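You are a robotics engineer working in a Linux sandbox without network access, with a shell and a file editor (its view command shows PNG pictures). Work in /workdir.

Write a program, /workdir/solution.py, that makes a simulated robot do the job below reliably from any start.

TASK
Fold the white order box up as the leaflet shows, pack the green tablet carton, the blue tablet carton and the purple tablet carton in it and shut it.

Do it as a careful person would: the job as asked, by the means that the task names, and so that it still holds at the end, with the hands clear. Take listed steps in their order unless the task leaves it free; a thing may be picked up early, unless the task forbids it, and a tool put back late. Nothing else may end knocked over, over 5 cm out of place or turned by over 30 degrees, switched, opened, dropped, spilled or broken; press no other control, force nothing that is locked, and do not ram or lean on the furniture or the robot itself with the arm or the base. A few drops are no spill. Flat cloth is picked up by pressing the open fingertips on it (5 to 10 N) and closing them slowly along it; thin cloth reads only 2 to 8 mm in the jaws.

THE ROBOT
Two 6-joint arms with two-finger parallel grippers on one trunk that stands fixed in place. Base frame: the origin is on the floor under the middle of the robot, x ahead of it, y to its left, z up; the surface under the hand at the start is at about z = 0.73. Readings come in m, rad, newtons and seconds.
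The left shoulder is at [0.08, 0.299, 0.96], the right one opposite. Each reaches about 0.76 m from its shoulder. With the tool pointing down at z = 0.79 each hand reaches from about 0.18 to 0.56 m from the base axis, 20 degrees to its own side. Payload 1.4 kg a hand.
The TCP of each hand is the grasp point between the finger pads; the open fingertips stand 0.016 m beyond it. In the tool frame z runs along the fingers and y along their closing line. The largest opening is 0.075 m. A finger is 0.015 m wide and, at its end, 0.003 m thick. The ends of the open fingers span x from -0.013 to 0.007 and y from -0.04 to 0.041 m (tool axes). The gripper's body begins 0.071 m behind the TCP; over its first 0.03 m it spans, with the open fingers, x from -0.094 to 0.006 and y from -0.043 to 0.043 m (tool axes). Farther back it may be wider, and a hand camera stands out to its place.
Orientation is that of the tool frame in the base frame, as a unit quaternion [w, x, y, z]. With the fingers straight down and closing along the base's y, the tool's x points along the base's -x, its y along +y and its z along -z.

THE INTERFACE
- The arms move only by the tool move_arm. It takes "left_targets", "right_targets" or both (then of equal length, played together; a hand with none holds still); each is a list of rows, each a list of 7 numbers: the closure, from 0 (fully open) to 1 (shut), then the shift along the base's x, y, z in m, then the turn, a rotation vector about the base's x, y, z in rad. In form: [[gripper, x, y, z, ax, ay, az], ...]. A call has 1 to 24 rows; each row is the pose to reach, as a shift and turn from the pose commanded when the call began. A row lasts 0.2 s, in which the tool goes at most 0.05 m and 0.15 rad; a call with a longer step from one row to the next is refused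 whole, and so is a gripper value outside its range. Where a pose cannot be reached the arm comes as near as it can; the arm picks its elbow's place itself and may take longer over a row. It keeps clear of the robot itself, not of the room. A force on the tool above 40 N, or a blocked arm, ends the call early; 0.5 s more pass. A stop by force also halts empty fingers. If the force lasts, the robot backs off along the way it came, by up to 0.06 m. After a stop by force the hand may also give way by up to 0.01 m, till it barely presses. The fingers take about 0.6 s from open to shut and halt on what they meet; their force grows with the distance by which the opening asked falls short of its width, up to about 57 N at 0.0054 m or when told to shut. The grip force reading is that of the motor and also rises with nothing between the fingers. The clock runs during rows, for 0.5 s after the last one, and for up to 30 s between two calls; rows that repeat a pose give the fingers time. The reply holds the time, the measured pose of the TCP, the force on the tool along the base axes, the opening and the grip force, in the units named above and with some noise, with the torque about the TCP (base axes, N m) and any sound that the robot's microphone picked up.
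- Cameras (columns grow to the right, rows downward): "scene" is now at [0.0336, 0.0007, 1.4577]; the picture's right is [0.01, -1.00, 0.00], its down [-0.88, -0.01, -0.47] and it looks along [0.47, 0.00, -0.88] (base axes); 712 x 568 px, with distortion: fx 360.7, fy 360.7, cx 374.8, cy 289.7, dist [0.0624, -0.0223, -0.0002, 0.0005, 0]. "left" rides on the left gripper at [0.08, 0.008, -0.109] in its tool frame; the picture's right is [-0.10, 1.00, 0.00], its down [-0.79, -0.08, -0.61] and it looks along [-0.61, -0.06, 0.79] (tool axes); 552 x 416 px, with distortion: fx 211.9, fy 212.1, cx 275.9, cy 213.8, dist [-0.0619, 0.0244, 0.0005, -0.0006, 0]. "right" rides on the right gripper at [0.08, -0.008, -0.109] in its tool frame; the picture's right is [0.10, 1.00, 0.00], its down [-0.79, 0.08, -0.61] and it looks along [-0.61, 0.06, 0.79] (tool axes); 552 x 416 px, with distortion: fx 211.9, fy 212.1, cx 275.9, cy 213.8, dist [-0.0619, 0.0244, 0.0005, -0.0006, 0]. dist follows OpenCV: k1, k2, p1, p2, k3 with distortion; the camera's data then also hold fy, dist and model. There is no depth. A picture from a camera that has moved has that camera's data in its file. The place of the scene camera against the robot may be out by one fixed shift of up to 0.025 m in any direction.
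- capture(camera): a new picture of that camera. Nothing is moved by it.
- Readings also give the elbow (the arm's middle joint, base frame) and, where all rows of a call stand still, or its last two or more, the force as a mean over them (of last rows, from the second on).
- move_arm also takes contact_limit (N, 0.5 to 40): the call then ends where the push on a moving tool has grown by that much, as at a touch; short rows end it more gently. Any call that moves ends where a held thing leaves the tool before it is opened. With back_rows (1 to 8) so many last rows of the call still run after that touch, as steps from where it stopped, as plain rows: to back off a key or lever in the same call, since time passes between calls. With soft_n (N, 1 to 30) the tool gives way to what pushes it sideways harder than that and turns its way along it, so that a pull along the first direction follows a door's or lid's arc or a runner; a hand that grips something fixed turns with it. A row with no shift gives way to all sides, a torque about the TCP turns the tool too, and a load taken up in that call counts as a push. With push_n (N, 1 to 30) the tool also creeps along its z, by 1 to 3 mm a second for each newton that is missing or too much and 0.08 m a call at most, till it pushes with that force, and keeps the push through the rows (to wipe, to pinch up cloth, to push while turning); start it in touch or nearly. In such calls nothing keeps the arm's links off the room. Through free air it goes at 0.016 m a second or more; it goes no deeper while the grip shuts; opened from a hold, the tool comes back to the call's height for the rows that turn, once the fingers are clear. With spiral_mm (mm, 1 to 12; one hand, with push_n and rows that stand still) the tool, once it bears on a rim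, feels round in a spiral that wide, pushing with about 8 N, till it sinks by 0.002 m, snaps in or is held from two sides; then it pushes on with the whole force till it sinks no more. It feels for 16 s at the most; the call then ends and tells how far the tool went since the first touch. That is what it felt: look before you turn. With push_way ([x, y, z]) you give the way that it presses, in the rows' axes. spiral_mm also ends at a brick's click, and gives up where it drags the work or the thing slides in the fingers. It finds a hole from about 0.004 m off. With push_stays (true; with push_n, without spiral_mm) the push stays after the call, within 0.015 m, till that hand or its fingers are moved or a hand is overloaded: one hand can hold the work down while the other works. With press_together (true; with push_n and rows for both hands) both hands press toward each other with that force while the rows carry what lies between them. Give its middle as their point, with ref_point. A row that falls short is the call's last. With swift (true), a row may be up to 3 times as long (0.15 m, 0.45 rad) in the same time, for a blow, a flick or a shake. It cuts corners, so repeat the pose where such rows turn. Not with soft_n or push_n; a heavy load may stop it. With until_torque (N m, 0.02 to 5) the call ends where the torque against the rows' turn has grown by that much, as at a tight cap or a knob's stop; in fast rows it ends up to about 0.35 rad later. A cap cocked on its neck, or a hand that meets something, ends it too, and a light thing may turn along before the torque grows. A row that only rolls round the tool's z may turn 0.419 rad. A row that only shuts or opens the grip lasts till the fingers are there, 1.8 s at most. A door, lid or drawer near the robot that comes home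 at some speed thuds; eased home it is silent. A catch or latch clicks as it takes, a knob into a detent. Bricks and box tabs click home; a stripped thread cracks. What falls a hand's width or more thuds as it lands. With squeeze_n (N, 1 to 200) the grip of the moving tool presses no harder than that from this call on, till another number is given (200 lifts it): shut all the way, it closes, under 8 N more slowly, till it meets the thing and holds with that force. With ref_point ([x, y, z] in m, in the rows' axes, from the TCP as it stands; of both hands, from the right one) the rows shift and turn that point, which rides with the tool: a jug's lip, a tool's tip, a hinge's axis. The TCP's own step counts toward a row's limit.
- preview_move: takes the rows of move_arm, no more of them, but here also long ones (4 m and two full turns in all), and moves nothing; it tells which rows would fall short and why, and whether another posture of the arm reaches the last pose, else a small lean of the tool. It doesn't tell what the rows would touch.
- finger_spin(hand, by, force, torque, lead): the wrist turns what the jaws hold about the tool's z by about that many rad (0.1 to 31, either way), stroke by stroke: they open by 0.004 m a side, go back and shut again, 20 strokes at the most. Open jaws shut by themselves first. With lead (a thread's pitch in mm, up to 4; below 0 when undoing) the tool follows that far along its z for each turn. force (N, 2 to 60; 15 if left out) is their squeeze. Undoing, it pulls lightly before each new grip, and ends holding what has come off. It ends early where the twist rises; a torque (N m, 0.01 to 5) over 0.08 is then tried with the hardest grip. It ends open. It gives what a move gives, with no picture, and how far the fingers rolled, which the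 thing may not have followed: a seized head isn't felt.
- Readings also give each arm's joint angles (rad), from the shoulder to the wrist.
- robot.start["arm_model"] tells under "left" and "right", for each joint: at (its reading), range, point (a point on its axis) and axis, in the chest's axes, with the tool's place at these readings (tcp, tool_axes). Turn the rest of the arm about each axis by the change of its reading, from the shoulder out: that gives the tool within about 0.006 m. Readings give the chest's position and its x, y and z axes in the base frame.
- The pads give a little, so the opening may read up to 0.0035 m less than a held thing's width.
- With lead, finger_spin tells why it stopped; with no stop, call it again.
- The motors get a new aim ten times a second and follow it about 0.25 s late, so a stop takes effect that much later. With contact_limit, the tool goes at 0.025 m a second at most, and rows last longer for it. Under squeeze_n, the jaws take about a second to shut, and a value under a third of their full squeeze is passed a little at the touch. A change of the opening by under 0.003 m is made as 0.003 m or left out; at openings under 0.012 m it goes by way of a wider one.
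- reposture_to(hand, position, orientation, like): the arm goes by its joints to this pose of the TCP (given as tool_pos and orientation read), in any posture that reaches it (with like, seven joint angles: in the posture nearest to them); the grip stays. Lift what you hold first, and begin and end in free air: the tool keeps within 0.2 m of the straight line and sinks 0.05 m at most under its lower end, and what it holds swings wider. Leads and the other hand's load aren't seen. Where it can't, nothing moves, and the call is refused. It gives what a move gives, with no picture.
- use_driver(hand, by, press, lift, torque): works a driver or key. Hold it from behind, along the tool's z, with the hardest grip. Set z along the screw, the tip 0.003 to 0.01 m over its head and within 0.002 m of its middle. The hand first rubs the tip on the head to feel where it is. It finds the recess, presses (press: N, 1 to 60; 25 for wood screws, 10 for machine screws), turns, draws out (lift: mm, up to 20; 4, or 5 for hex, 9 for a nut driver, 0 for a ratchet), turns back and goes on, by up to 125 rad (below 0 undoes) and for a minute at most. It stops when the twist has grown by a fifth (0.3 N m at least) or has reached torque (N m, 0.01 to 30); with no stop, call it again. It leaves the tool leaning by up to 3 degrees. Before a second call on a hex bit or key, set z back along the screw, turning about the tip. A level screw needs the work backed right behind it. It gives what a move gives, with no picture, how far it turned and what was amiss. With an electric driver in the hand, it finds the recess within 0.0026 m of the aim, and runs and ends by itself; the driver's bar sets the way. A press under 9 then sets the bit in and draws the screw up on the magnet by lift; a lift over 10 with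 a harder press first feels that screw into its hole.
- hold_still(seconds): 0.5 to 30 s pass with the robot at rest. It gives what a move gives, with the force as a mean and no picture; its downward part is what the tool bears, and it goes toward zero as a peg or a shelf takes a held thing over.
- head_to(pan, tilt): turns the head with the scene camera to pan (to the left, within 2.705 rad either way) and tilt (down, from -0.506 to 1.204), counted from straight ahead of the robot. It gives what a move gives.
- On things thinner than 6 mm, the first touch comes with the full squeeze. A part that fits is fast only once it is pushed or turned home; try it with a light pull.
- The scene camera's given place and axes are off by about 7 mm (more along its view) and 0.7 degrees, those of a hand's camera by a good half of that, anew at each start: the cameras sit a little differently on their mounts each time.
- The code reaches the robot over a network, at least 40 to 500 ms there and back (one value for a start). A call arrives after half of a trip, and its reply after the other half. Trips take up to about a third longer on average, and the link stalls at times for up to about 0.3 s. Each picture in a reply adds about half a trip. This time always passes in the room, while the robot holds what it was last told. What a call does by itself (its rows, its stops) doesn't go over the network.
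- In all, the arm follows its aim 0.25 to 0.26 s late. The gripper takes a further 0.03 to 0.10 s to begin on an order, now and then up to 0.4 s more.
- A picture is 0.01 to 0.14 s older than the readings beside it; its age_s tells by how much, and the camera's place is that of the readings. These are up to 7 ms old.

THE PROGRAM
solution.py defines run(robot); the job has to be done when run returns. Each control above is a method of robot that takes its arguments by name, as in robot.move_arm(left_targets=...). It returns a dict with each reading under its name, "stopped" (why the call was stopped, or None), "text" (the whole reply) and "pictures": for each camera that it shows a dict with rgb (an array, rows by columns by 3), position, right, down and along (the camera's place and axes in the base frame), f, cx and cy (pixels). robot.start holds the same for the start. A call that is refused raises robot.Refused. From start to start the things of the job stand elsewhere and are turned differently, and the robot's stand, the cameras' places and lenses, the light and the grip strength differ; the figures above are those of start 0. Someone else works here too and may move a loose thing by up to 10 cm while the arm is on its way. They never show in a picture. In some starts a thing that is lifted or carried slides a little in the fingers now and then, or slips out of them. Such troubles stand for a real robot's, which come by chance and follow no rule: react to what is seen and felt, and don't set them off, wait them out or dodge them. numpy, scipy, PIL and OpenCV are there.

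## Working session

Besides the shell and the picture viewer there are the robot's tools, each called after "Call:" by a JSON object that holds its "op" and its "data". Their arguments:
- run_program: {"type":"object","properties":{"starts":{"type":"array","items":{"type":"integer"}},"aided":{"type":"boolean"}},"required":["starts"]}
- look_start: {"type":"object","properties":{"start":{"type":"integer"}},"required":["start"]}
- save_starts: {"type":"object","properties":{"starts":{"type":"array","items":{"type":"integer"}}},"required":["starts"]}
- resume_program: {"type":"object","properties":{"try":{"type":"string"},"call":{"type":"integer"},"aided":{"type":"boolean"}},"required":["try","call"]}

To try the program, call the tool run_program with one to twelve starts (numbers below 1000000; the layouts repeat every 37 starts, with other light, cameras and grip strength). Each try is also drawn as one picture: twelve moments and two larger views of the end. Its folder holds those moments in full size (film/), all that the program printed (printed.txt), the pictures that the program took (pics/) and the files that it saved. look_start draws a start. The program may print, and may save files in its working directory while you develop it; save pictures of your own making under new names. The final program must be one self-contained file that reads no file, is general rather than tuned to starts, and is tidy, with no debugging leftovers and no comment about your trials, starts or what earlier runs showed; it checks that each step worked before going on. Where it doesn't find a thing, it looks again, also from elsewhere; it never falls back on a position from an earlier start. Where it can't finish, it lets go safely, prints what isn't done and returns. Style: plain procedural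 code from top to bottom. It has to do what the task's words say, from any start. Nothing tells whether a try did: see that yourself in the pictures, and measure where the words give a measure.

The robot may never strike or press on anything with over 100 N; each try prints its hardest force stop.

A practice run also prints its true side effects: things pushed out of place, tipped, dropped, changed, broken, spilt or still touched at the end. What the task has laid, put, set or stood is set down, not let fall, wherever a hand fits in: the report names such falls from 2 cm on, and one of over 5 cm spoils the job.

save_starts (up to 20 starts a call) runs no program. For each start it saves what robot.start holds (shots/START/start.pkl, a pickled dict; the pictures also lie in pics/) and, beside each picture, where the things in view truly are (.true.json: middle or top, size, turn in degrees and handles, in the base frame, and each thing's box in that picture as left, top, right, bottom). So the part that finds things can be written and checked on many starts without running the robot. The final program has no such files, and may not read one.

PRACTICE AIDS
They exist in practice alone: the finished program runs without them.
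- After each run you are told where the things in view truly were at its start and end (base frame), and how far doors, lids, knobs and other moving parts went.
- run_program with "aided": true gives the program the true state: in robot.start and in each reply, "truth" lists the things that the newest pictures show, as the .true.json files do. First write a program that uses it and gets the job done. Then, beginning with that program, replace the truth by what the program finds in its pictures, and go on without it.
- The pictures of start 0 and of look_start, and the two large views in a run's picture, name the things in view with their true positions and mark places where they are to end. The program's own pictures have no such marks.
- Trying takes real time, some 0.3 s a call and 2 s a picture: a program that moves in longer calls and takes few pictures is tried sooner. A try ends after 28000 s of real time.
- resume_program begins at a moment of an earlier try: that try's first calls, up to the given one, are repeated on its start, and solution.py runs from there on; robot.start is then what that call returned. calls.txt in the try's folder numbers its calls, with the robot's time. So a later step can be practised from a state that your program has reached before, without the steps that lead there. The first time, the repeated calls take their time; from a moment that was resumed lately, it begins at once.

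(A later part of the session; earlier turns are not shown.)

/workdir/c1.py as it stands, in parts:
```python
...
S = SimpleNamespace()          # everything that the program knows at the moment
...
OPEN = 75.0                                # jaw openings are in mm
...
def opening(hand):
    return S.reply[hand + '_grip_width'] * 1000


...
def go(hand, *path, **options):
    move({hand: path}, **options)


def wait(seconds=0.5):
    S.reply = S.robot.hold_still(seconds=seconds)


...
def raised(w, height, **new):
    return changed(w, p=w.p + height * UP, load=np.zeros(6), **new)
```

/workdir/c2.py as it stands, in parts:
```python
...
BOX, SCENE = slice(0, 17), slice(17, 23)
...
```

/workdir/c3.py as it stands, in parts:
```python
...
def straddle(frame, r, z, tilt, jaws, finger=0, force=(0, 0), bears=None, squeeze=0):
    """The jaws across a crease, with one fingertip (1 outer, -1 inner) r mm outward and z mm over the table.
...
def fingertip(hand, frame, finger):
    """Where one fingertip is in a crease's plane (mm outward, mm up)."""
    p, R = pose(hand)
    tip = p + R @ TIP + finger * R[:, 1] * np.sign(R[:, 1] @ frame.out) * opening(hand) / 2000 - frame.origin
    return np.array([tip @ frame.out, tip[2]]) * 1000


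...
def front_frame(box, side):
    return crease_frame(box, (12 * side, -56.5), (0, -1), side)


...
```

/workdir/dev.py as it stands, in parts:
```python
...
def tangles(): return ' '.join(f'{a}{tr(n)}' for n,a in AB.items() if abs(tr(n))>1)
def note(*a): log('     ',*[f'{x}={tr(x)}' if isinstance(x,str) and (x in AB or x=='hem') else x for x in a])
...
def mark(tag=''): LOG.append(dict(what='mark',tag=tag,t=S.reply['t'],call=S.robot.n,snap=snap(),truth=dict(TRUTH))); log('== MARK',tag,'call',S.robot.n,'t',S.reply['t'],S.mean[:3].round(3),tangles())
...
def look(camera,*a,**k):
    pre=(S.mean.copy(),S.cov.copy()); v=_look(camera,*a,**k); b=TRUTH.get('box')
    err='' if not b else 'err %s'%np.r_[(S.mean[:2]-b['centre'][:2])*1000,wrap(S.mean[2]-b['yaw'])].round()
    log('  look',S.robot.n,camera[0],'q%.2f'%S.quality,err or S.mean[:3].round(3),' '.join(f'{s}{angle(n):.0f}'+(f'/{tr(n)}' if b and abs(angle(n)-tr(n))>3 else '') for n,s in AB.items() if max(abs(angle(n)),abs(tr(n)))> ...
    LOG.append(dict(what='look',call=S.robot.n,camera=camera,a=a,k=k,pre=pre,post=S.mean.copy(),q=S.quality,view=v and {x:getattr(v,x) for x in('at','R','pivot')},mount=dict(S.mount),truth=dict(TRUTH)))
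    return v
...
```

```bash
cd /workdir && cat c3.py
```

```text
# ---------------------------------------------------------------- getting about

REST = {hand: waypoint(np.array([0.27, 0.38 * s, 0.91]), about(UP, 15 * s) @ DOWN, OPEN) for hand, s in zip(HANDS, (1, -1))}


def travel(hand, goal, clear=0.83):
    """Bring a free hand to the goal: up until the fingertips are at the height `clear`, across and down."""
    def lifted(w):
        w = raised(w, max(0, clear - (w.p + w.R @ TIP)[2]))
        nearer = w.p + np.outer(np.arange(0, 0.3, 0.02), (SHOULDER[hand] - w.p) * [1, 1, 0])
        q = joints_for(hand, nearer, w.R[None])
        return np.clip(q[np.argmax(np.minimum(joint_margin(q), 0.1))], JOINT_LOW + 0.06, JOINT_HIGH - 0.06)

    start, end = lifted(S.aim[hand]), lifted(goal)
    path = []
    for share in np.linspace(0, 1, 2 + int(abs(end - start).max() / 0.13)):
        p, R = pose_for(hand, start + (end - start) * share)[:2]
        path.append(changed(raised(goal, 0), p=p, R=R, jaws=goal.jaws if share else S.aim[hand].jaws))
    go(hand, *path, goal, step=0.04, swing=0.14, free=True, squeeze_n=200)


def rest(hand):
    if np.linalg.norm(S.aim[hand].p - REST[hand].p) > 0.03:
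        travel(hand, REST[hand])


def let_go(hand):
    """After a halt: open the jaws where they are and draw the hand back along its fingers."""
    for _ in range(3):
        try:
            forget_aim(hand)
            here = changed(S.aim[hand], jaws=min(opening(hand) + 25, OPEN) if opening(hand) > 2 else 0)
            go(hand, here, here, changed(here, p=here.p + 0.015 * UP - 0.035 * here.R[:, 2]), squeeze_n=200)
            return
        except Halted:
            pass


def on_box(box, x, y, z):
    """The point that lies x, y mm from the middle of the box's floor and z mm over the table."""
    return np.array([box[0], box[1], TABLE]) + about(UP, box[2]) @ np.array([x, y, z]) / 1000


def tool_axes(z, x):
    x = x - z * (x @ z)
    x = x / np.linalg.norm(x)
    return np.stack([x, np.cross(z, x), z], 1)


def crease_frame(box, crease, way, facing):
    """A vertical plane across a crease: its origin, the way outward, and the way to the hand's camera."""
    out = about(UP, box[2]) @ np.array([*way, 0])
    return SimpleNamespace(origin=on_box(box, *crease, 0), out=out, along=facing * np.cross(UP, out))


def straddle(frame, r, z, tilt, jaws, finger=0, force=(0, 0), bears=None, squeeze=0):
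    """The jaws across a crease, with one fingertip (1 outer, -1 inner) r mm outward and z mm over the table.

    A positive tilt leans the hand inward. The force (outward, up) acts on that fingertip, or at `bears`
    between the two; the jaws are told to shut by `squeeze` mm more than they can.
    """
    R = tool_axes(sind(tilt) * frame.out - cosd(tilt) * UP, frame.along)
    half = R[:, 1] * np.sign(R[:, 1] @ frame.out) * jaws / 2000
    middle = frame.origin + (r * frame.out + z * UP) / 1000 - finger * half
    lever = (finger if bears is None else bears) * half
    return waypoint(middle + lever, R, jaws - squeeze, force[0] * frame.out + force[1] * UP, TIP + lever @ R)


def fingertip(hand, frame, finger):
    """Where one fingertip is in a crease's plane (mm outward, mm up)."""
    p, R = pose(hand)
    tip = p + R @ TIP + finger * R[:, 1] * np.sign(R[:, 1] @ frame.out) * opening(hand) / 2000 - frame.origin
    return np.array([tip @ frame.out, tip[2]]) * 1000


def tilt_now(hand, frame):
    return np.degrees(np.arcsin(pose(hand)[1][:, 2] @ frame.out))


# ---------------------------------------------------------------- folding a flap with one hand

# crease, way outward, width (mm), the angle to fold it to, and the angle that it has to keep
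FLAPS = {
    'right side': ((86.5, 0), (1, 0), 40.7, 150, 66),
    'left side': ((-86.5, 0), (-1, 0), 40.7, 150, 66),
    'hem': ((0, -101), (0, -1), 41.2, 158, 55),
    'right lid wing': ((82, 159), (1, 0), 33, 180, 84),
    'left lid wing': ((-82, 159), (-1, 0), 33, 180, 84),
    'lid flap': ((0, 200.6), (0, 1), 32.7, 180, 84),
}
PRESS = 17.0


def flap_angle(name):
    return angle('wall top') + angle('inner wall') if name == 'hem' else angle(name)


def flap_frame(box, name, facing):
    (x, y), way = FLAPS[name][:2]
    return crease_frame(box, (x + 18 * facing * (name == 'hem'), y), way, facing)


def over_flap(box, name, facing):
    return straddle(flap_frame(box, name, facing), 10, 62, 0, OPEN)


def pinch_flap(hand, name, facing):
    """One stroke: the inner finger holds the card down while the outer one takes the flap's edge up."""
    width, final = FLAPS[name][2:4]
    frame = flap_frame(S.mean[BOX], name, facing)
    start = max(flap_angle(name), 0)
    flat = width * sind(start) < 8
    inner = -min(69 - width * cosd(start), width + 9, 36 if name == 'hem' else 99)
    level = -2.5 if flat else 0
    go(hand, straddle(frame, inner, 11, level, OPEN, -1), free=True, squeeze_n=200)
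    settle(hand)
    go(hand, straddle(frame, inner, 3, level, OPEN, -1),
       straddle(frame, inner, 3, level, OPEN, -1, (0, -PRESS), 0.1 if flat else -1), step=0.005)
    inner, height = fingertip(hand, frame, -1)
    note('down', round(inner, 1), round(height, 1), 'outer', fingertip(hand, frame, 1).round(1), 'tilt', round(tilt_now(hand, frame), 1))
    force = (-4, -PRESS)
    path = []
    if flat:
        level = tilt_now(hand, frame) - 0.3
        span = width * cosd(start) - inner
        path = [straddle(frame, inner, height, level, span, -1, force, -0.5, 7)] * 4
    depth = max(width * sind(start) - 3, 1)
    top = np.clip(np.degrees(np.arcsin(np.clip((width * sind(55) - depth) / -inner, 0, 1))), 28, 40)
    for i, tilt in enumerate(np.linspace(level, top, 7)[1:]):
        reach = -inner - (0.6 * i if flat else 0)
        lead = np.degrees(np.arcsin(min(1, (depth + reach * sind(tilt)) / width)))
        span = width * cosd(lead) + reach * cosd(tilt)
        path.append(straddle(frame, -reach, height, tilt, span, -1, force, squeeze=7 if flat else 3))
    go(hand, *path, swing=0.14, squeeze_n=22 if flat else 12)
    note('tilted', name, 'top', round(top), 'lead', round(lead), round(opening(hand)), round(span), fingertip(hand, frame, -1).round(1))
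    if lead > 50:
        over = min(final, 158)
        flush = -inner * cosd(top) + 1.5
        last = (1.5 + 1.5 * cosd(over) - inner * sind(over)) / sind(over - top)
        for jaws, squeeze in ((flush, 16), (last, 28)):
            go(hand, *[straddle(frame, inner, height, top, w, -1, force)
                       for w in np.linspace(opening(hand), jaws, 2 + int(abs(opening(hand) - jaws) / 4))[1:]], squeeze_n=squeeze)
            note('closed', name, round(opening(hand)), round(jaws), fingertip(hand, frame, -1).round(1))
        for _ in range(getattr(S,'dwell',0)):
            wait(4); note('dwell', name)
        if final > over:
            last = max(last, 18)
            low = np.degrees(np.arcsin(3 / last))
            go(hand, *[straddle(frame, inner, height, low, last, -1, (0, -PRESS), 0.2)] * 2)
            note('flattened', name, fingertip(hand, frame, -1).round(1), fingertip(hand, frame, 1).round(1))
            go(hand, straddle(frame, inner, height, top, last, -1, (0, -PRESS)))
    inner = fingertip(hand, frame, -1)[0]
    go(hand, *[straddle(frame, inner, height, top, w, -1, (0, -PRESS)) for w in np.linspace(opening(hand), OPEN, 5)[1:]],
       straddle(frame, inner, height, 10, OPEN, -1, (0, -PRESS)), squeeze_n=200)
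    inner = fingertip(hand, frame, -1)[0]
    go(hand, straddle(frame, inner, height, 10, OPEN, -1), straddle(frame, inner, 25, 10, OPEN, -1))
    loosen(0.004, 1.5)


def fold_flap(hand, name, facing):
    travel(hand, over_flap(S.mean[BOX], name, facing))
    look(hand)
    for _ in range(8):
        try:
            pinch_flap(hand, name, facing)
        except Halted:
            let_go(hand)
            loosen(0.01, 3)
        go(hand, over_flap(S.mean[BOX], name, facing), free=True)
        look(hand, {name: (0, 105)})
        if flap_angle(name) >= FLAPS[name][4]:
            return


# ---------------------------------------------------------------- moving the box by a wall

WALLS = {'right side': ((86.5, 0), (1, 0)), 'left side': ((-86.5, 0), (-1, 0)), 'front wall': ((0, -53), (0, -1))}


def wall_grip(box, name, facing, z, jaws, r=0):
    return straddle(crease_frame(box, *WALLS[name], facing), r, z, 0, jaws)


def between(box, goal, share):
    return box[:3] + (goal[:3] - box[:3]) * share


def slide_box(hand, name, facing, goal):
    """Take the box by a standing wall and slide it to the goal (x, y, turn)."""
    lean = 40 * cosd(angle(name)) / 2
    travel(hand, wall_grip(S.mean[BOX], name, facing, 60, OPEN, lean))
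    look(hand)
    box = S.mean[BOX].copy()
    go(hand, wall_grip(box, name, facing, 60, 45, lean), wall_grip(box, name, facing, 17, 45, lean), free=True)
    go(hand, wall_grip(box, name, facing, 17, 0), squeeze_n=40)
    wait(1)
    note('gripped', name, opening(hand))
    goal = box[:3] if goal is None else goal
    count = 1 + int(max(abs(goal[2] - box[2]) / 6, np.linalg.norm(goal[:2] - box[:2]) / 0.015))
    go(hand, *[wall_grip(between(box, goal, k / count), name, facing, 18, 0) for k in range(1, count + 1)],
       wall_grip(goal, name, facing, 17, 0))
    go(hand, *[wall_grip(goal, name, facing, 17, 45, lean)] * 3, wall_grip(goal, name, facing, 60, 45, lean),
       wall_grip(goal, name, facing, 60, OPEN, lean), squeeze_n=200)
    expect(slice(0, 3), goal, [0.006, 0.006, 3])
    look(hand)


# ---------------------------------------------------------------- ears and front, with one hand holding the floor down

def hold_path(box, end, side):
    """The way of the holding hand onto the floor at one end (1 back, -1 front); its camera is at that side (1 right)."""
    frame = crease_frame(box, (15 * side, 0), (0, end), -side * end)
    return [straddle(frame, 45, 60, -35, 0), straddle(frame, 27, 14, -35, 0), straddle(frame, 25, 4, -35, 0),
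            straddle(frame, 25, 4, -35, 0, force=(0, -17))]


def hold_down(hand, end, side):
    travel(hand, changed(hold_path(S.mean[BOX], end, side)[0], jaws=OPEN))
    look(hand)
    path = hold_path(S.mean[BOX], end, side)
    go(hand, path[0], path[0], path[1], free=True)
    go(hand, *path[2:], step=0.005)
    loosen(0.002, 0.7)


def lift_off(hand, end, side):
    go(hand, *hold_path(S.mean[BOX], end, side)[2::-1])
    go(hand, raised(S.aim[hand], 0.04))
    loosen(0.003, 1)


def ear_name(end, which):
    return ('right ' if which > 0 else 'left ') + ('back' if end > 0 else 'front') + ' ear'


def ear_pose(box, end, which, fold, z=3, press=0, wide=0):
    """One fingertip is the pivot on the flat card while the other is behind the ear (end: 1 back, which: 1 right)."""
    pivot = np.array([which * 35, end * 83])
    behind = 1.5 + 4 * (fold > 60) + wide
    push = np.array([which * (86.5 - 34 * sind(fold) + behind * cosd(fold)), end * (53.3 + 34 * cosd(fold) + behind * sind(fold))])
    span = np.linalg.norm(push - pivot)
    way = about(UP, which * end * np.degrees(np.arcsin(6 / span)))[:2, :2] @ (push - pivot) / span
    frame = crease_frame(box, pivot, way, -which * end)
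    return straddle(frame, 0, z, 5 if fold < 20 else 3, min(np.sqrt(span ** 2 - 36), OPEN), -1, (0, -press))


def fold_ear(hand, end, which):
    name = ear_name(end, which)
    travel(hand, ear_pose(S.mean[BOX], end, which, 0, 55, wide=25))
    look(hand)
    box = S.mean[BOX]
    go(hand, ear_pose(box, end, which, 0, 55, wide=25), ear_pose(box, end, which, 0, 11, wide=25), free=True)
    go(hand, ear_pose(box, end, which, 0, wide=25), ear_pose(box, end, which, 0, 3, 14, wide=25), step=0.005)
    for fold in (0, 30, 60, 90, 120, 140, 160):
        go(hand, ear_pose(box, end, which, fold - 15, 3, 14), ear_pose(box, end, which, fold, 3, 14), step=0.005, swing=0.06)
        note(fold, name, PANELS[name][0], round(opening(hand)))
    go(hand, *[ear_pose(box, end, which, fold, 3, 14) for fold in (140, 120, 100, 80)], ear_pose(box, end, which, 70),
       ear_pose(box, end, which, 70, 55), ear_pose(box, end, which, 0, 55, wide=25))
    loosen(0.003, 1.5)
    look(hand, {name: (0, 105)})


def front_frame(box, side):
    return crease_frame(box, (12 * side, -56.5), (0, -1), side)


def raise_pose(box, side, fold, jaws, back=17, pull=0):
    """The jaws round the standing hem, `back` mm from its foot, with the front wall folded by so much."""
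    tilt = -20 + 0.55 * fold
    return straddle(front_frame(box, side), 41 * cosd(fold) - back * sind(tilt), 1.5 + 41 * sind(fold) + back * cosd(tilt),
                    tilt, jaws, force=(-pull * sind(fold), pull * cosd(fold)))


def tuck_path(box, side):
    """The outer finger pushes the front wall upright while the inner one rolls the hem down inside it."""
    frame = front_frame(box, side)
    return [straddle(frame, r, z, tilt, jaws, 1, force, bears) for r, z, tilt, jaws, bears, *force in (
        (82, 50, -60, OPEN, 0, 0, 0), (80, 17, -60, 45, 0, 0, 0), (45, 16, -60, 45, -1, -2, 0), (26, 17, -60, 45, -1, -3, 0),
        (14, 20, -60, 45, 0.5, -5, 1), (5, 22, -59, 45, 1, -7, 0), (4.5, 22, -45, 44, 0, -5, -2), (4.5, 22, -30, 39, -1, -2, -6),
        (4.5, 22, -14, 33, -1, -2, -9), (4, 21, 0, 24, -1, -4, -6), (3, 18, 0, 13, 0, -6, -3))]


def follow(hand, path, exact=0):
    """Go through the waypoints one by one, each time adding to the next what the soft arm lacked at the last.

    The first `exact` of them are gone to again while the hand is more than a few millimetres off.
    """
    offset = np.zeros(3)
    for i, w in enumerate(path):
        for _ in range(3 if i < exact else 1):
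            go(hand, changed(w, p=w.p + offset), step=0.012)
            lack = w.p - pose(hand)[0]
            note((lack * 1000).round(), round(opening(hand)), np.round(S.reply[hand+'_contact_force']), tangles())
            offset = np.clip(offset + 0.6 * lack, -0.012, 0.012)
            if np.linalg.norm(lack) < 0.0035:
                break
            S.last_q[hand] = read_joints(hand)


def raise_front(hand, side):
    travel(hand, raise_pose(S.mean[BOX], side, 0, OPEN, 70))
    look(hand)
    box = S.mean[BOX]
    go(hand, raise_pose(box, side, 0, 45, 70), raise_pose(box, side, 0, 45, 20), free=True)
    go(hand, raise_pose(box, side, 0, 0, 20), squeeze_n=40)
    wait(1)
    note('gripped hem', opening(hand))
    follow(hand, [raise_pose(box, side, fold, 0, 20, 4.5) for fold in (20, 45, 65)])
    go(hand, raise_pose(box, side, 30, 0, 20), *[raise_pose(box, side, 30, 45, 20)] * 3, raise_pose(box, side, 30, OPEN, 70), squeeze_n=200)
    go(hand, tuck_path(box, side)[0])
    look(hand, {'front wall': (0, 70)})


def tuck_front(hand, side):
    path = tuck_path(S.mean[BOX], side)
    go(hand, path[0], changed(path[0], jaws=45), path[1], free=True)
    follow(hand, path[1:], 6)
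    mark('rolled')
    last = S.aim[hand]
    go(hand, *[changed(last, jaws=0)] * 4, squeeze_n=40)
    note(round(opening(hand)), tangles())
    mark('pinched')
    go(hand, *[raised(last, 0, jaws=40)] * 3, raised(last, 0.055, jaws=40), raised(last, 0.055, jaws=OPEN), squeeze_n=200)
    note(tangles())
```

```bash
cd /workdir && cat dev.py m2.py mk.py mock.py lg.sh an.py
```

```text
import sys, pickle, time, traceback
np.set_printoptions(precision=4,suppress=True,linewidth=200)
OUT=open('log.txt','w'); LOG=[]; TRUTH={}; RESUME=None
#RES
AB=dict(zip(NAMES[1:],'Rs Ls Rfe Lfe Rbe Lbe fw wt iw bw lid Rw Lw fl'.split()))
def log(*a): print(*a,file=OUT,flush=True)
def tr(n): return tr('wall top')+tr('inner wall') if n=='hem' else round(TRUTH[n]['now']) if n in TRUTH else 0
def tangles(): return ' '.join(f'{a}{tr(n)}' for n,a in AB.items() if abs(tr(n))>1)
def note(*a): log('     ',*[f'{x}={tr(x)}' if isinstance(x,str) and (x in AB or x=='hem') else x for x in a])
def snap(): return pickle.dumps({k:(v if k!='mount_score' else {h:np.float16(x-x.max()) for h,x in v.items()}) for k,v in vars(S).items() if k not in('robot','reply')})
def mark(tag=''): LOG.append(dict(what='mark',tag=tag,t=S.reply['t'],call=S.robot.n,snap=snap(),truth=dict(TRUTH))); log('== MARK',tag,'call',S.robot.n,'t',S.reply['t'],S.mean[:3].round(3),tangles())
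class Spy:
    def __init__(s,r): s.r=r; s.start=r.start; s.Refused=r.Refused; s.n=0; s.last=None; s.take(r.start)
    def take(s,r):
        for t in r.get('truth') or []: TRUTH[t['name'].replace('white order box','').strip() or 'box']=t
    def __getattr__(s,name):
        def call(**k):
            r=getattr(s.r,name)(**k); s.n+=1; s.take(r)
            LOG.append(dict(what=name,call=s.n,args=k,tr={n:tr(n) for n in AB},**{a:b for a,b in r.items() if a not in('pictures','truth')}))
            if name=='move_arm':
                extra=[l[:150] for l in r['text'].split('\n') if not l.startswith(('stops so far','stopped','t:','left_','right_','chest','head','left joints','right joints'))]
                msg=((r['stopped'] or '')[:90],extra)
                if (msg[0] or extra) and str(msg)[:50]!=s.last: log('   !!',s.n,r['t'],*msg)
                s.last=str(msg)[:50]
            return r
        return call
_cf=command_for
def command_for(hand,w):
    q=joints_for(hand,w.p,w.R)-joint_error(hand)
    if joint_margin(q)<0 and getattr(Spy,'warned',-99)<S.robot.n-15: Spy.warned=S.robot.n; log('   RANGE',S.robot.n,hand,q.round(2))
    return _cf(hand,w)
_look=look
def look(camera,*a,**k):
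    pre=(S.mean.copy(),S.cov.copy()); v=_look(camera,*a,**k); b=TRUTH.get('box')
    err='' if not b else 'err %s'%np.r_[(S.mean[:2]-b['centre'][:2])*1000,wrap(S.mean[2]-b['yaw'])].round()
    log('  look',S.robot.n,camera[0],'q%.2f'%S.quality,err or S.mean[:3].round(3),' '.join(f'{s}{angle(n):.0f}'+(f'/{tr(n)}' if b and abs(angle(n)-tr(n))>3 else '') for n,s in AB.items() if max(abs(angle(n)),abs(tr(n)))>2))
    LOG.append(dict(what='look',call=S.robot.n,camera=camera,a=a,k=k,pre=pre,post=S.mean.copy(),q=S.quality,view=v and {x:getattr(v,x) for x in('at','R','pivot')},mount=dict(S.mount),truth=dict(TRUTH)))
    return v
def run(robot):
    wake(Spy(robot))
    if RESUME:
        d=pickle.loads(RESUME[0]); d['mount_score']={h:np.float64(x) for h,x in d['mount_score'].items()}; vars(S).update(d); S.robot.n=RESUME[1]; TRUTH.update({**RESUME[2],**TRUTH})
    try: main(RESUME and RESUME[3])
    except Exception: log('Error '+' < '.join(f'{f.name}:{f.lineno}' for f in traceback.extract_tb(sys.exc_info()[2])[::-1])+' '+repr(sys.exc_info()[1])[:200])
    finally: log('END',S.reply['t'],tangles()); pickle.dump(LOG,open('log.pkl','wb'))
def main(tag):
    if not tag:
        for h in HANDS: rest(h)
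        S.reply=S.robot.head_to(pan=0,tilt=1.05)
        expect(slice(0,3),[.4,0,0],[.3,.3,180]); look('scene',reach=.25,turns=range(-180,180,4))
        for h in HANDS: picture(h)
        fold_flap('left','left side',1); rest('left'); fold_flap('right','right side',-1); rest('right'); mark('sides'); tag='sides'
    if tag=='sides':
        slide_box('right','right side',-1,np.array([.36,.01,-97])); rest('right'); S.dwell=1
        slide_box('left','right side',-1,np.array([.37,.08,-180]))
        for which in(1,-1): fold_ear('left',1,which)
        rest('left'); mark('back ears'); tag='back ears'
    if tag=='back ears':
        slide_box('right','right side',1,np.array([.37,-.07,-180]))
        for which in(1,-1): fold_ear('right',-1,which)
        mark('front ears'); tag='front ears'
    if tag=='front ears':
        for n in('left side','right side'): expect(FOLD[n],66,4)
        loosen(.008,2); S.dwell=1; S.lag['right']=np.array([[0, f] for f in (0.004, 0.02, 0.014, 0.018, 0.012, 0.012)])
        slide_box('right','right side',1,np.array([.35,-.10,-180])); expect(FOLD['right side'],82,2)
        fold_flap('right','hem',1); mark('hem'); tag='hem'
    if tag=='hem':
        slide_box('right','left side',-1,None); expect(FOLD['left side'],82,2)
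        slide_box('right','right side',1,np.array([.39,0,-180])); expect(FOLD['right side'],82,2)
        hold_down('right',1,1); mark('held'); tag='held'
    if tag=='held':
        raise_front('left',1); mark('raised'); tag='raised'
    if tag=='raised':
        log(S.lag['left'].T); tuck_front('left',1); lift_off('right',1,1); mark('front')
        rest('right'); rest('left'); look('scene')
import sys,pickle,py_compile,glob
# mk.py main.py [try marktag] -> builds solution.py (dev); with try+tag embeds the state at that mark and prints the call number
s=''.join(open(f).read() for f in sorted(glob.glob('c[0-9].py'))+['dev.py',sys.argv[1]])
if len(sys.argv)>2:
    d=glob.glob('runs/'+sys.argv[2]+'*')[0]; m=[r for r in pickle.load(open(d+'/log.pkl','rb')) if r['what']=='mark' and r['tag']==sys.argv[3]][-1]
    s=s.replace('#RES','RESUME='+repr((m['snap'],m['call'],m['truth'],m['tag']))); print('resume',d,'call',m['call'],'t',m['t'],[l.strip()[:60] for l in open(d+'/calls.txt') if l.split()[0].strip(':.')==str(m['call'])])
open('solution.py','w').write(s); py_compile.compile('solution.py',doraise=True)
# dry run of solution.py on a kinematic stand-in (vision replaced by a guess): catches errors, refused rows, unreachable poses
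import sys,pickle,json,glob,os,numpy as np
from scipy.spatial.transform import Rotation as Rot
n=sys.argv[1]; st=pickle.load(open(f'shots/{n}/start.pkl','rb')); tr={}
for f in glob.glob(f'shots/{n}/pics/*.true.json'):
    for t in json.load(open(f))['things']: tr[t['name']]=t
st['truth']=list(tr.values())
class Robot:
    class Refused(Exception): pass
    start=st; r=dict(st); calls=0
    def __init__(s): s.cmd={h:(np.array(st[h+'_tool_pos']),Rot.from_quat(np.roll(st[h+'_orientation'],-1))) for h in('left','right')}; s.first=True
    def move_arm(s,**k):
        S=G['S']; s.r=dict(s.r,stopped=None,text='t:'); s.calls+=1
        for h in('left','right'):
            rows=k.get(h+'_targets')
            if not rows: continue
            A=np.vstack([np.zeros(7),rows]); assert len(rows)<=24 and A[:,0].min()>=0 and A[:,0].max()<=1 and np.isfinite(A).all()
            assert np.linalg.norm(np.diff(A[:,1:4],axis=0),axis=1).max()<=.05,'long step'
            assert (Rot.from_rotvec(A[1:,4:])*Rot.from_rotvec(A[:-1,4:]).inv()).magnitude().max()<=.15,'long turn'
            q=S.last_q[h]; p,R=G['pose_for'](h,q)[:2]
            if G['joint_margin'](q)<0.03: G['log']('MOCK out of range',h,q.round(2))
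            s.r[h+'_tool_pos']=list(p); s.r[h+'_orientation']=list(np.roll(Rot.from_matrix(R).as_quat(),1)); s.r[h+'_grip_width']=.075*(1-A[-1,0]); s.r[h+'_grasp_force']=10; n=len(rows)
        s.r['t']=round(s.r['t']+n*.2+.7,1); return s.r
    def capture(s,camera): return dict(pictures=st['pictures'])
    def hold_still(s,seconds): return s.r
    def head_to(s,**k): return s.r
def fake(camera,unsure=None,reach=.03,turns=None):
    S=G['S']; S.quality=1
    if reach>.2: b=tr['white order box']; S.mean[:3]=[*b['centre'][:2],b['yaw']]
    for name,(lo,hi) in (unsure or {}).items():
        d=G['fold_direction'](name); now=S.mean[:17]@(d>0); S.mean[:17]+=d*(min(now+(18 if now<15 and hi>100 and 'ear' not in name else 70),hi,90)-now)
    return None if 0 else G['SimpleNamespace'](at=0,R=0,pivot=0)
os.makedirs('/tmp/mock',exist_ok=True); os.chdir('/tmp/mock'); G={}; exec(compile(open('/workdir/solution.py').read(),'solution.py','exec'),G); G['_look']=fake; G['picture']=lambda c:None
if G['RESUME']: G['RESUME']=(G['RESUME'][0],0,{},G['RESUME'][3])
R=Robot(); G['run'](R); t=open('log.txt').read(); print(t[-900:] if 'Error' in t else 'mock ok',t.count('MOCK'),'warnings',R.calls,'calls',round(R.r['t']),'s')
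print('\n'.join([l[:100] for l in t.split('\n') if 'MOCK' in l or 'MARK' in l][:14]))
#!/bin/bash
# lg.sh runprefix [maxchars] [exclude regex]
for d in runs/$1*; do echo "## $d"; grep -Ev "${3:-down}" $d/log.txt | cut -c1-130 | sed 's/ side//; s/^ *//; s/stopped in row//; s/the force on the tool passed its limit.*/FORCE/; s/; the comman.*//; s/  */ /g' | tr '\n' '|' | tail -c ${2:-3000}; echo; done
import pickle,numpy as np,sys
exec(open('c1.py').read())
np.set_printoptions(precision=1,suppress=True,linewidth=200)
d,h,a,b=sys.argv[1],sys.argv[2],int(sys.argv[3]),int(sys.argv[4])
L=pickle.load(open(f'runs/{d}/log.pkl','rb'))
for r in L:
    if r['what']=='move_arm' and a<=r['call']<=b: print(r['call'],np.array(r[h+'_tool_pos'])*1000,'F',np.array(r[h+'_contact_force']),'T',np.array(r[h+'_ft_torque'])*100,round(r[h+'_grip_width']*1000),r[h+'_grasp_force'],[r['tr'][k] for k in sys.argv[5].split(',')])
```

```bash
cd /workdir && ls runs | tail -5 && ./lg.sh 042 && ls runs/042_start4 runs/042_start4/film && python3 -c "
import json
d=json.load(open('shots/4/pics/000_scene.true.json'))
for t in d['things']: print({k:v for k,v in t.items() if k!='box'})
"
```

```text
038_start4
039_start4
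040_start4
041_start4
042_start4
## runs/042_start4
[[ 0.0035 -0.0089 -0.0013 -0.0003 0.0005 0.0022]|[ 0. 0.0174 0.0148 0.0262 0.0094 0.009 ]]|[-11. -0. -5.] 45 [-2. 0. 1.] Rs80 Ls83 Rfe80 Lfe90 Rbe88 Lbe88 fw32 wt60|[ 7. -1. 3.] 45 [ 0. -1. 2.] Rs80 Ls83 Rfe80 Lfe90 Rbe88 Lbe88 fw32 wt60|[-4. 0. -2.] 45 [-1. -0. 1.] Rs80 Ls83 Rfe80 Lfe90 Rbe88 Lbe88 fw32 wt60|[6. 0. 1.] 45 [ 1. 1. -1.] Rs80 Ls83 Rfe80 Lfe90 Rbe88 Lbe88 fw33 wt79 iw2|[-6. 2. -4.] 45 [-2. 1. 2.] Rs80 Ls83 Rfe80 Lfe90 Rbe88 Lbe88 fw33 wt79 iw2|[5. 0. 2.] 45 [0. 0. 2.] Rs80 Ls83 Rfe80 Lfe90 Rbe88 Lbe88 fw32 wt80 iw3|[-5. 1. -3.] 45 [-2. 1. 2.] Rs80 Ls83 Rfe80 Lfe90 Rbe88 Lbe88 fw44 wt86 iw3|[ 2. -0. 1.] 45 [ 2. 1. -0.] Rs80 Ls83 Rfe80 Lfe90 Rbe88 Lbe88 fw39 wt94 iw4|[ 2. -1. 1.] 45 [ 0. 5. -2.] Rs80 Ls83 Rfe80 Lfe90 Rbe88 Lbe88 fw56 wt86 iw3|[-2. -0. 2.] 45 [-2. 7. -3.] Rs78 Ls83 Rfe93 Lfe90 Rbe88 Lbe88 fw77 wt74 iw3|[-2. 2. 1.] 45 [ 0. 3. -0.] Rs81 Ls84 Rfe105 Lfe97 Rbe88 Lbe88 fw86 wt74 iw3|[-2. -0. 1.] 39 [0. 2. 2.] Rs90 Ls90 Rfe108 Lfe102 Rbe88 Lbe88 fw90 wt88 iw7|[-2. -2. -6.] 34 [-2. 4. 10.] Rs92 Ls91 Rfe100 Lfe96 Rbe88 Lbe88 fw86 wt95 iw11|[ -1. 2. -12.] 27 [-2. 6. 11.] Rs92 Ls91 Rfe97 Lfe95 Rbe88 Lbe88 fw86 wt88 iw30|[ -1. 4. -11.] 15 [ 2. 4. 17.] Rs90 Ls90 Rfe90 Lfe90 Rbe88 Lbe88 fw91 wt99 iw54|== MARK rolled call 397 t 609.5 [ 0.388 -0.006 -180.095] Rs90 Ls90 Rfe90 Lfe90 Rbe88 Lbe88 fw91 wt99 iw54|14 Rs90 Ls90 Rfe90 Lfe90 Rbe88 Lbe88 fw90 wt98 iw57|== MARK pinched call 398 t 610.8 [ 0.388 -0.006 -180.095] Rs90 Ls90 Rfe90 Lfe90 Rbe88 Lbe88 fw90 wt98 iw57|Rs82 Ls83 Rfe80 Lfe88 Rbe88 Lbe88 fw50 wt77 iw28|== MARK front call 401 t 616.0 [ 0.388 -0.006 -180.095] Rs82 Ls83 Rfe80 Lfe88 Rbe88 Lbe88 fw50 wt77 iw28|look 405 s q0.68 err [ 6. 2. -0.] Rs83 Ls85 Rfe77 Lfe91 Rbe89 Lbe89 fw28/50 wt58/77 iw23/28|END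 624.4 Rs82 Ls83 Rfe80 Lfe88 Rbe88 Lbe88 fw50 wt77 iw28|
runs/042_start4:
calls.txt
film
film.png
log.pkl
log.txt
pics
printed.txt
solution.py

runs/042_start4/film:
00_451s.png
01_477s.png
02_477s.png
03_503s.png
04_531s.png
05_559s.png
06_559s.png
07_588s.png
08_623s.png
09_624s.png
10_624s.png
11_624s.png
{'name': 'white order box', 'centre': [0.359, 0.01, 0.731], 'size': [0.173, 0.113, 0.003], 'yaw': -93.0, 'tilt': 0, 'foot_top_z': [0.73, 0.733]}
{'name': 'green tablet carton', 'centre': [0.303, 0.261, 0.738], 'size': [0.072, 0.04, 0.017], 'yaw': -142.0, 'tilt': 0, 'foot_top_z': [0.73, 0.747]}
{'name': 'white order box inside', 'top': [0.361, 0.01, 0.733], 'size': [0.146, 0.076], 'yaw': -93.0}
{'name': 'blue tablet carton', 'centre': [0.516, 0.186, 0.738], 'size': [0.072, 0.04, 0.017], 'yaw': -15.0, 'tilt': 0, 'foot_top_z': [0.73, 0.747]}
{'name': 'purple tablet carton', 'centre': [0.472, -0.189, 0.738], 'size': [0.072, 0.04, 0.017], 'yaw': 132.0, 'tilt': 0, 'foot_top_z': [0.73, 0.747]}
{'name': 'white order box right front ear', 'centre': [0.275, -0.093, 0.731], 'handles': [[0.255, -0.088, 0.731]], 'moves': 'turns', 'axis': [0.05, 1.0, 0.0], 'pivot': [0.3, -0.095, 0.731], 'now': -0.0, 'shut_open': [90.0, 0.0]}
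{'name': 'white order box right side', 'centre': [0.354, -0.097, 0.731], 'moves': 'turns', 'axis': [-1.0, 0.05, 0.0], 'pivot': [0.355, -0.076, 0.731], 'now': 0.0, 'shut_open': [90.0, 0.0]}
{'name': 'white order box right back ear', 'centre': [0.43, -0.1, 0.731], 'handles': [[0.447, -0.097, 0.731]], 'moves': 'turns', 'axis': [-0.05, -1.0, 0.0], 'pivot': [0.407, -0.1, 0.731], 'now': 0.0, 'shut_open': [90.0, 0.0]}
{'name': 'white order box front wall', 'centre': [0.282, 0.014, 0.731], 'moves': 'turns', 'axis': [0.05, 1.0, 0.0], 'pivot': [0.302, 0.013, 0.731], 'now': -0.0, 'shut_open': [90.0, 0.0]}
{'name': 'white order box wall top', 'centre': [0.258, 0.015, 0.731], 'moves': 'turns', 'axis': [0.05, 1.0, 0.0], 'pivot': [0.261, 0.015, 0.731], 'now': -0.0, 'shut_open': [90.0, 0.0]}
{'name': 'white order box inner wall', 'centre': [0.234, 0.016, 0.731], 'handles': [[0.222, 0.017, 0.731]], 'moves': 'turns', 'axis': [0.05, 1.0, 0.0], 'pivot': [0.255, 0.015, 0.731], 'now': 0.0, 'shut_open': [90.0, 0.0]}
{'name': 'white order box back wall', 'centre': [0.436, 0.006, 0.731], 'moves': 'turns', 'axis': [-0.05, -1.0, 0.0], 'pivot': [0.415, 0.007, 0.731], 'now': -0.0, 'shut_open': [90.0, 0.0]}
{'name': 'white order box left front ear', 'centre': [0.286, 0.121, 0.731], 'handles': [[0.266, 0.113, 0.731]], 'moves': 'turns', 'axis': [0.05, 1.0, 0.0], 'pivot': [0.311, 0.12, 0.731], 'now': -0.0, 'shut_open': [90.0, 0.0]}
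{'name': 'white order box left side', 'centre': [0.364, 0.117, 0.731], 'moves': 'turns', 'axis': [1.0, -0.05, 0.0], 'pivot': [0.363, 0.096, 0.731], 'now': 0.0, 'shut_open': [90.0, 0.0]}
{'name': 'white order box right lid wing', 'centre': [0.506, -0.094, 0.731], 'handles': [[0.514, -0.105, 0.731]], 'moves': 'turns', 'axis': [-1.0, 0.05, 0.0], 'pivot': [0.504, -0.079, 0.731], 'now': 0.0, 'shut_open': [90.0, 0.0]}
{'name': 'white order box lid', 'centre': [0.508, 0.003, 0.731], 'moves': 'turns', 'axis': [-0.05, -1.0, 0.0], 'pivot': [0.456, 0.005, 0.731], 'now': -0.0, 'shut_open': [90.0, 0.0]}
```

View /workdir/start0/pics/000_scene.png

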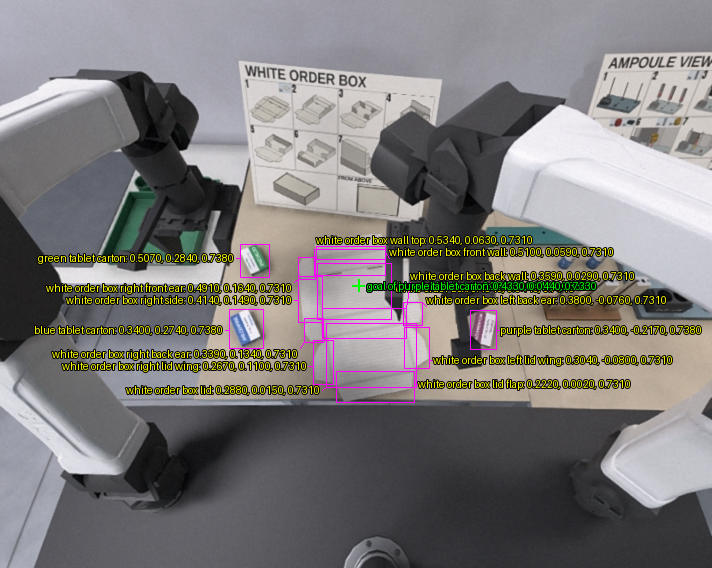

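```bash
cd /workdir && cat > m4.py <<'E'
def main(tag):
    hand,side='left',1
    frame=front_frame(S.mean[BOX],side)
    def st(t): note(t,round(opening(hand),1),S.reply[hand+'_grasp_force'],fingertip(hand,frame,1).round(1),np.round(S.reply[hand+'_contact_force']),tangles())
    st('start')
    for r,z,jaws in ((3,27,20),(3,22,24),(3,15,27),(3,10,27)):
        go(hand,straddle(frame,r,z,0,jaws,1,(-3,-2),0),step=.006); st('low')
    mark('low')
    for sq in (20,40,200):
        go(hand,*[straddle(frame,3,11,0,10,1,(-1,0),0,10)]*3,squeeze_n=sq); wait(.6); st(sq)
    mark('pinched')
    last=S.aim[hand]
    go(hand,*[raised(last,0,jaws=30)]*3); st('open')
    go(hand,raised(last,.06,jaws=30),raised(last,.06,jaws=OPEN)); st('up')
    look(hand)
    mark('up')
E
python3 mk.py m4.py 042 rolled && python3 mock.py 4
```

```text
resume runs/042_start4 call 397 t 609.5 ['397 609.5 s move_arm']
mock ok 0 warnings 9 calls 11 s
== MARK low call 4 t 4.4 [   0.388   -0.006 -180.095] 
== MARK pinched call 10 t 8.3 [   0.388   -0.006 -180.095] 
== MARK up call 12 t 11.1 [   0.388   -0.006 -180.095] 
```

Call:
{"op": "resume_program", "data": {"try": "042_start4", "call": 397, "aided": true}}

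```text
start 4: the program ran to its end; ended at 625 s after 14 calls; force stops 0; side effects: order box is still touched; picture: runs/043_start4/film.png
truly, at the start (base frame, m): white order box middle [0.359, 0.01, 0.731], turned -93.0 degrees; green tablet carton middle [0.303, 0.261, 0.738], turned -142.0 degrees; white order box inside top [0.361, 0.01, 0.733], turned -93.0 degrees; blue tablet carton middle [0.516, 0.186, 0.738], turned -15.0 degrees; purple tablet carton middle [0.472, -0.189, 0.738], turned 132.0 degrees; white order box right front ear middle [0.275, -0.093, 0.731], turned to -0.0 degrees (shut 90.0, open 0.0); white order box right side middle [0.354, -0.097, 0.731], turned to 0.0 degrees (shut 90.0, open 0.0); white order box right back ear middle [0.43, -0.1, 0.731], turned to 0.0 degrees (shut 90.0, open 0.0); white order box front wall middle [0.282, 0.014, 0.731], turned to -0.0 degrees (shut 90.0, open 0.0); white order box wall top middle [0.258, 0.015, 0.731], turned to -0.0 degrees (shut 90.0, open 0.0); white order box inner wall middle [0.234, 0.016, 0.731], turned to 0.0 degrees (shut 90.0, open 0.0); white order box back wall middle [0.436, 0.006, 0.731], turned to -0.0 degrees (shut 90.0, open 0.0); white order box left front ear middle [0.286, 0.121, 0.731], turned to -0.0 degrees (shut 90.0, open 0.0); white order box left side middle [0.364, 0.117, 0.731], turned to 0.0 degrees (shut 90.0, open 0.0); white order box right lid wing middle [0.506, -0.094, 0.731], turned to 0.0 degrees (shut 90.0, open 0.0); white order box lid middle [0.508, 0.003, 0.731], turned to -0.0 degrees (shut 90.0, open 0.0)
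truly, at the end (base frame, m): white order box middle [0.382, -0.008, 0.731], turned 179.0 degrees; green tablet carton middle [0.303, 0.261, 0.738], turned -142.0 degrees; white order box inside top [0.382, -0.01, 0.733], turned 179.0 degrees; blue tablet carton middle [0.516, 0.186, 0.738], turned -15.0 degrees; purple tablet carton middle [0.501, -0.303, 0.738], turned 171.0 degrees; white order box back wall middle [0.381, -0.086, 0.732], turned to 0.4 degrees (shut 90.0, open 0.0); white order box inner wall middle [0.383, 0.05, 0.775], turned to 34.6 degrees (shut 90.0, open 0.0); white order box right back ear middle [0.316, -0.062, 0.754], turned to 87.8 degrees (shut 90.0, open 0.0); white order box wall top middle [0.383, 0.072, 0.766], turned to 75.9 degrees (shut 90.0, open 0.0); white order box front wall middle [0.383, 0.061, 0.748], turned to 51.5 degrees (shut 90.0, open 0.0); white order box left back ear middle [0.448, -0.063, 0.755], turned to 88.0 degrees (shut 90.0, open 0.0); white order box right side middle [0.294, -0.007, 0.752], turned to 84.3 degrees (shut 90.0, open 0.0); white order box right front ear middle [0.32, 0.049, 0.754], turned to 82.5 degrees (shut 90.0, open 0.0); white order box left front ear middle [0.446, 0.045, 0.755], turned to 88.0 degrees (shut 90.0, open 0.0); white order box left side middle [0.471, -0.009, 0.752], turned to 82.8 degrees (shut 90.0, open 0.0); white order box lid middle [0.381, -0.158, 0.732], turned to -0.4 degrees (shut 90.0, open 0.0)
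truly, parts that move: white order box right front ear turns from 90 (shut) to 0 (open) degrees: -0 at the start, -0 to 108.1 on the way, 82.5 at the end; white order box right side turns from 90 (shut) to 0 (open) degrees: 0 at the start, 0 to 92 on the way, 84.3 at the end; white order box right back ear turns from 90 (shut) to 0 (open) degrees: 0 at the start, 0 to 87.9 on the way, 87.8 at the end; white order box front wall turns from 90 (shut) to 0 (open) degrees: -0 at the start, -0 to 90.7 on the way, 51.5 at the end; white order box wall top turns from 90 (shut) to 0 (open) degrees: -0 at the start, -0 to 98.9 on the way, 75.9 at the end; white order box inner wall turns from 90 (shut) to 0 (open) degrees: 0 at the start, 0 to 67.7 on the way, 34.6 at the end; white order box back wall turns from 90 (shut) to 0 (open) degrees: -0 at the start, -0 to 0.8 on the way, 0.4 at the end; white order box left front ear turns from 90 (shut) to 0 (open) degrees: -0 at the start, -0 to 102.3 on the way, 88 at the end
```

```bash
cd /workdir && ./lg.sh 043
```

```text
## runs/043_start4
start 14.6 10.0 [-0.1 29. ] [ 1. 5. 17.] Rs90 Ls90 Rfe90 Lfe90 Rbe88 Lbe88 fw91 wt99 iw54|low 19.6 5.4 [ 0.7 30.6] [-2. 4. -3.] Rs90 Ls90 Rfe90 Lfe90 Rbe88 Lbe88 fw90 wt97 iw41|low 23.9 1.8 [ 0.3 31. ] [-3. 4. 4.] Rs90 Ls90 Rfe92 Lfe92 Rbe88 Lbe88 fw91 wt95 iw31|low 27.4 2.4 [ 0.7 25.8] [-3. 4. 5.] Rs90 Ls90 Rfe90 Lfe92 Rbe88 Lbe88 fw91 wt96 iw34|low 27.4 2.9 [ 1.1 20.4] [1. 3. 6.] Rs90 Ls90 Rfe90 Lfe92 Rbe88 Lbe88 fw91 wt98 iw40|== MARK low call 401 t 613.5 [ 0.388 -0.006 -180.095] Rs90 Ls90 Rfe90 Lfe92 Rbe88 Lbe88 fw91 wt98 iw40|20 19.7 18.0 [ 2.8 17.8] [ 1. -0. 2.] Rs90 Ls90 Rfe90 Lfe90 Rbe88 Lbe88 fw90 wt98 iw57|40 18.6 35.6 [ 2.4 18. ] [1. 1. 0.] Rs90 Ls90 Rfe90 Lfe90 Rbe88 Lbe88 fw89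 wt97 iw60|200 17.5 50.8 [ 2.2 17.8] [0. 1. 2.] Rs89 Ls89 Rfe90 Lfe90 Rbe88 Lbe88 fw89 wt92 iw68|== MARK pinched call 407 t 620.5 [ 0.388 -0.006 -180.095] Rs89 Ls89 Rfe90 Lfe90 Rbe88 Lbe88 fw89 wt92 iw68|open 29.5 0.9 [ 7.8 17.4] [ 1. -1. 1.] Rs89 Ls89 Rfe89 Lfe89 Rbe88 Lbe88 fw88 wt94 iw52|up 74.9 0.1 [36.1 77.9] [ 1. 0. -1.] Rs84 Ls83 Rfe82 Lfe88 Rbe88 Lbe88 fw52 wt76 iw35|look 411 l q0.45 err [6. 2. 1.] Rs83 Ls85 Rfe77/82 Lfe91 Rbe89 Lbe89 fw28/52 wt58/76 iw23/35|== MARK up call 411 t 624.5 [ 0.388 -0.006 -180.095] Rs84 Ls83 Rfe82 Lfe88 Rbe88 Lbe88 fw52 wt76 iw35|END 624.5 Rs84 Ls83 Rfe82 Lfe88 Rbe88 Lbe88 fw52 wt76 iw35|
```

```bash
cd /workdir && cat > m4.py <<'E'
def main(tag):
    hand,side='left',1
    frame=front_frame(S.mean[BOX],side)
    def st(t): note(t,round(opening(hand),1),S.reply[hand+'_grasp_force'],fingertip(hand,frame,1).round(1),np.round(S.reply[hand+'_contact_force']),tangles())
    st('start')
    for r,z,jaws,f in ((4,8,33,-4),(4,4,38,-8),(4,3,38,-10)):
        go(hand,straddle(frame,r,z,0,jaws,1,(-2,f),0),step=.006); st('low')
    mark('low')
    for sq in (20,40,200):
        go(hand,*[straddle(frame,3,4,0,10,1,(-1,-2),0,10)]*3,squeeze_n=sq); wait(.6); st(sq)
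    mark('pinched')
    if opening(hand)>11:
        for t in (5,10,0,-5,0):
            go(hand,straddle(frame,3,4,t,10,1,(-1,-2),0,10)); st(t)
    last=S.aim[hand]
    go(hand,*[raised(last,0,jaws=30)]*3); st('open')
    go(hand,raised(last,.06,jaws=30),raised(last,.06,jaws=OPEN)); st('up')
    look(hand)
    mark('up')
E
python3 mk.py m4.py 043 low && python3 mock.py 4
```

```text
resume runs/043_start4 call 401 t 613.5 ['401 613.5 s move_arm']
mock ok 0 warnings 8 calls 10 s
== MARK low call 3 t 2.7 [   0.388   -0.006 -180.095] 
== MARK pinched call 9 t 6.8 [   0.388   -0.006 -180.095] 
== MARK up call 11 t 9.6 [   0.388   -0.006 -180.095] 
```

Call:
{"op": "resume_program", "data": {"try": "043_start4", "call": 401, "aided": true}}

```text
start 4: the program ran to its end; ended at 628 s after 13 calls; force stops 0; side effects: order box is still touched; picture: runs/044_start4/film.png
truly, at the start (base frame, m): white order box middle [0.359, 0.01, 0.731], turned -93.0 degrees; green tablet carton middle [0.303, 0.261, 0.738], turned -142.0 degrees; white order box inside top [0.361, 0.01, 0.733], turned -93.0 degrees; blue tablet carton middle [0.516, 0.186, 0.738], turned -15.0 degrees; purple tablet carton middle [0.472, -0.189, 0.738], turned 132.0 degrees; white order box right front ear middle [0.275, -0.093, 0.731], turned to -0.0 degrees (shut 90.0, open 0.0); white order box right side middle [0.354, -0.097, 0.731], turned to 0.0 degrees (shut 90.0, open 0.0); white order box right back ear middle [0.43, -0.1, 0.731], turned to 0.0 degrees (shut 90.0, open 0.0); white order box front wall middle [0.282, 0.014, 0.731], turned to -0.0 degrees (shut 90.0, open 0.0); white order box wall top middle [0.258, 0.015, 0.731], turned to -0.0 degrees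 (shut 90.0, open 0.0); white order box inner wall middle [0.234, 0.016, 0.731], turned to 0.0 degrees (shut 90.0, open 0.0); white order box back wall middle [0.436, 0.006, 0.731], turned to -0.0 degrees (shut 90.0, open 0.0); white order box left front ear middle [0.286, 0.121, 0.731], turned to -0.0 degrees (shut 90.0, open 0.0); white order box left side middle [0.364, 0.117, 0.731], turned to 0.0 degrees (shut 90.0, open 0.0); white order box right lid wing middle [0.506, -0.094, 0.731], turned to 0.0 degrees (shut 90.0, open 0.0); white order box lid middle [0.508, 0.003, 0.731], turned to -0.0 degrees (shut 90.0, open 0.0)
truly, at the end (base frame, m): white order box middle [0.382, -0.008, 0.731], turned 180.0 degrees; green tablet carton middle [0.303, 0.261, 0.738], turned -142.0 degrees; white order box inside top [0.382, -0.01, 0.733], turned 180.0 degrees; blue tablet carton middle [0.516, 0.186, 0.738], turned -15.0 degrees; purple tablet carton middle [0.501, -0.303, 0.738], turned 171.0 degrees; white order box back wall middle [0.381, -0.085, 0.732], turned to 0.7 degrees (shut 90.0, open 0.0); white order box wall top middle [0.382, 0.046, 0.773], turned to 81.9 degrees (shut 90.0, open 0.0); white order box right back ear middle [0.318, -0.061, 0.752], turned to 87.8 degrees (shut 90.0, open 0.0); white order box inner wall middle [0.382, 0.042, 0.753], turned to 97.0 degrees (shut 90.0, open 0.0); white order box front wall middle [0.382, 0.049, 0.752], turned to 89.3 degrees (shut 90.0, open 0.0); white order box left back ear middle [0.445, -0.062, 0.752], turned to 88.0 degrees (shut 90.0, open 0.0); white order box right front ear middle [0.321, 0.046, 0.753], turned to 89.5 degrees (shut 90.0, open 0.0); white order box right side middle [0.295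, -0.007, 0.752], turned to 88.5 degrees (shut 90.0, open 0.0); white order box left side middle [0.469, -0.009, 0.752], turned to 88.5 degrees (shut 90.0, open 0.0); white order box lid middle [0.381, -0.157, 0.732], turned to -0.2 degrees (shut 90.0, open 0.0); white order box right lid wing middle [0.284, -0.159, 0.732], turned to 0.4 degrees (shut 90.0, open 0.0)
truly, parts that move: white order box right front ear turns from 90 (shut) to 0 (open) degrees: -0 at the start, -0 to 91.9 on the way, 89.5 at the end; white order box right side turns from 90 (shut) to 0 (open) degrees: 0 at the start, 0 to 90.1 on the way, 88.5 at the end; white order box right back ear turns from 90 (shut) to 0 (open) degrees: 0 at the start, 0 to 87.9 on the way, 87.8 at the end; white order box front wall turns from 90 (shut) to 0 (open) degrees: -0 at the start, -0 to 90.7 on the way, 89.3 at the end; white order box wall top turns from 90 (shut) to 0 (open) degrees: -0 at the start, -0 to 98.9 on the way, 81.9 at the end; white order box inner wall turns from 90 (shut) to 0 (open) degrees: 0 at the start, 0 to 108.4 on the way, 97 at the end; white order box back wall turns from 90 (shut) to 0 (open) degrees: -0 at the start, -0 to 0.8 on the way, 0.7 at the end; white order box left front ear turns from 90 (shut) to 0 (open) degrees: -0 at the start, -0 to 92.2 on the way, 89.5 at the end
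```

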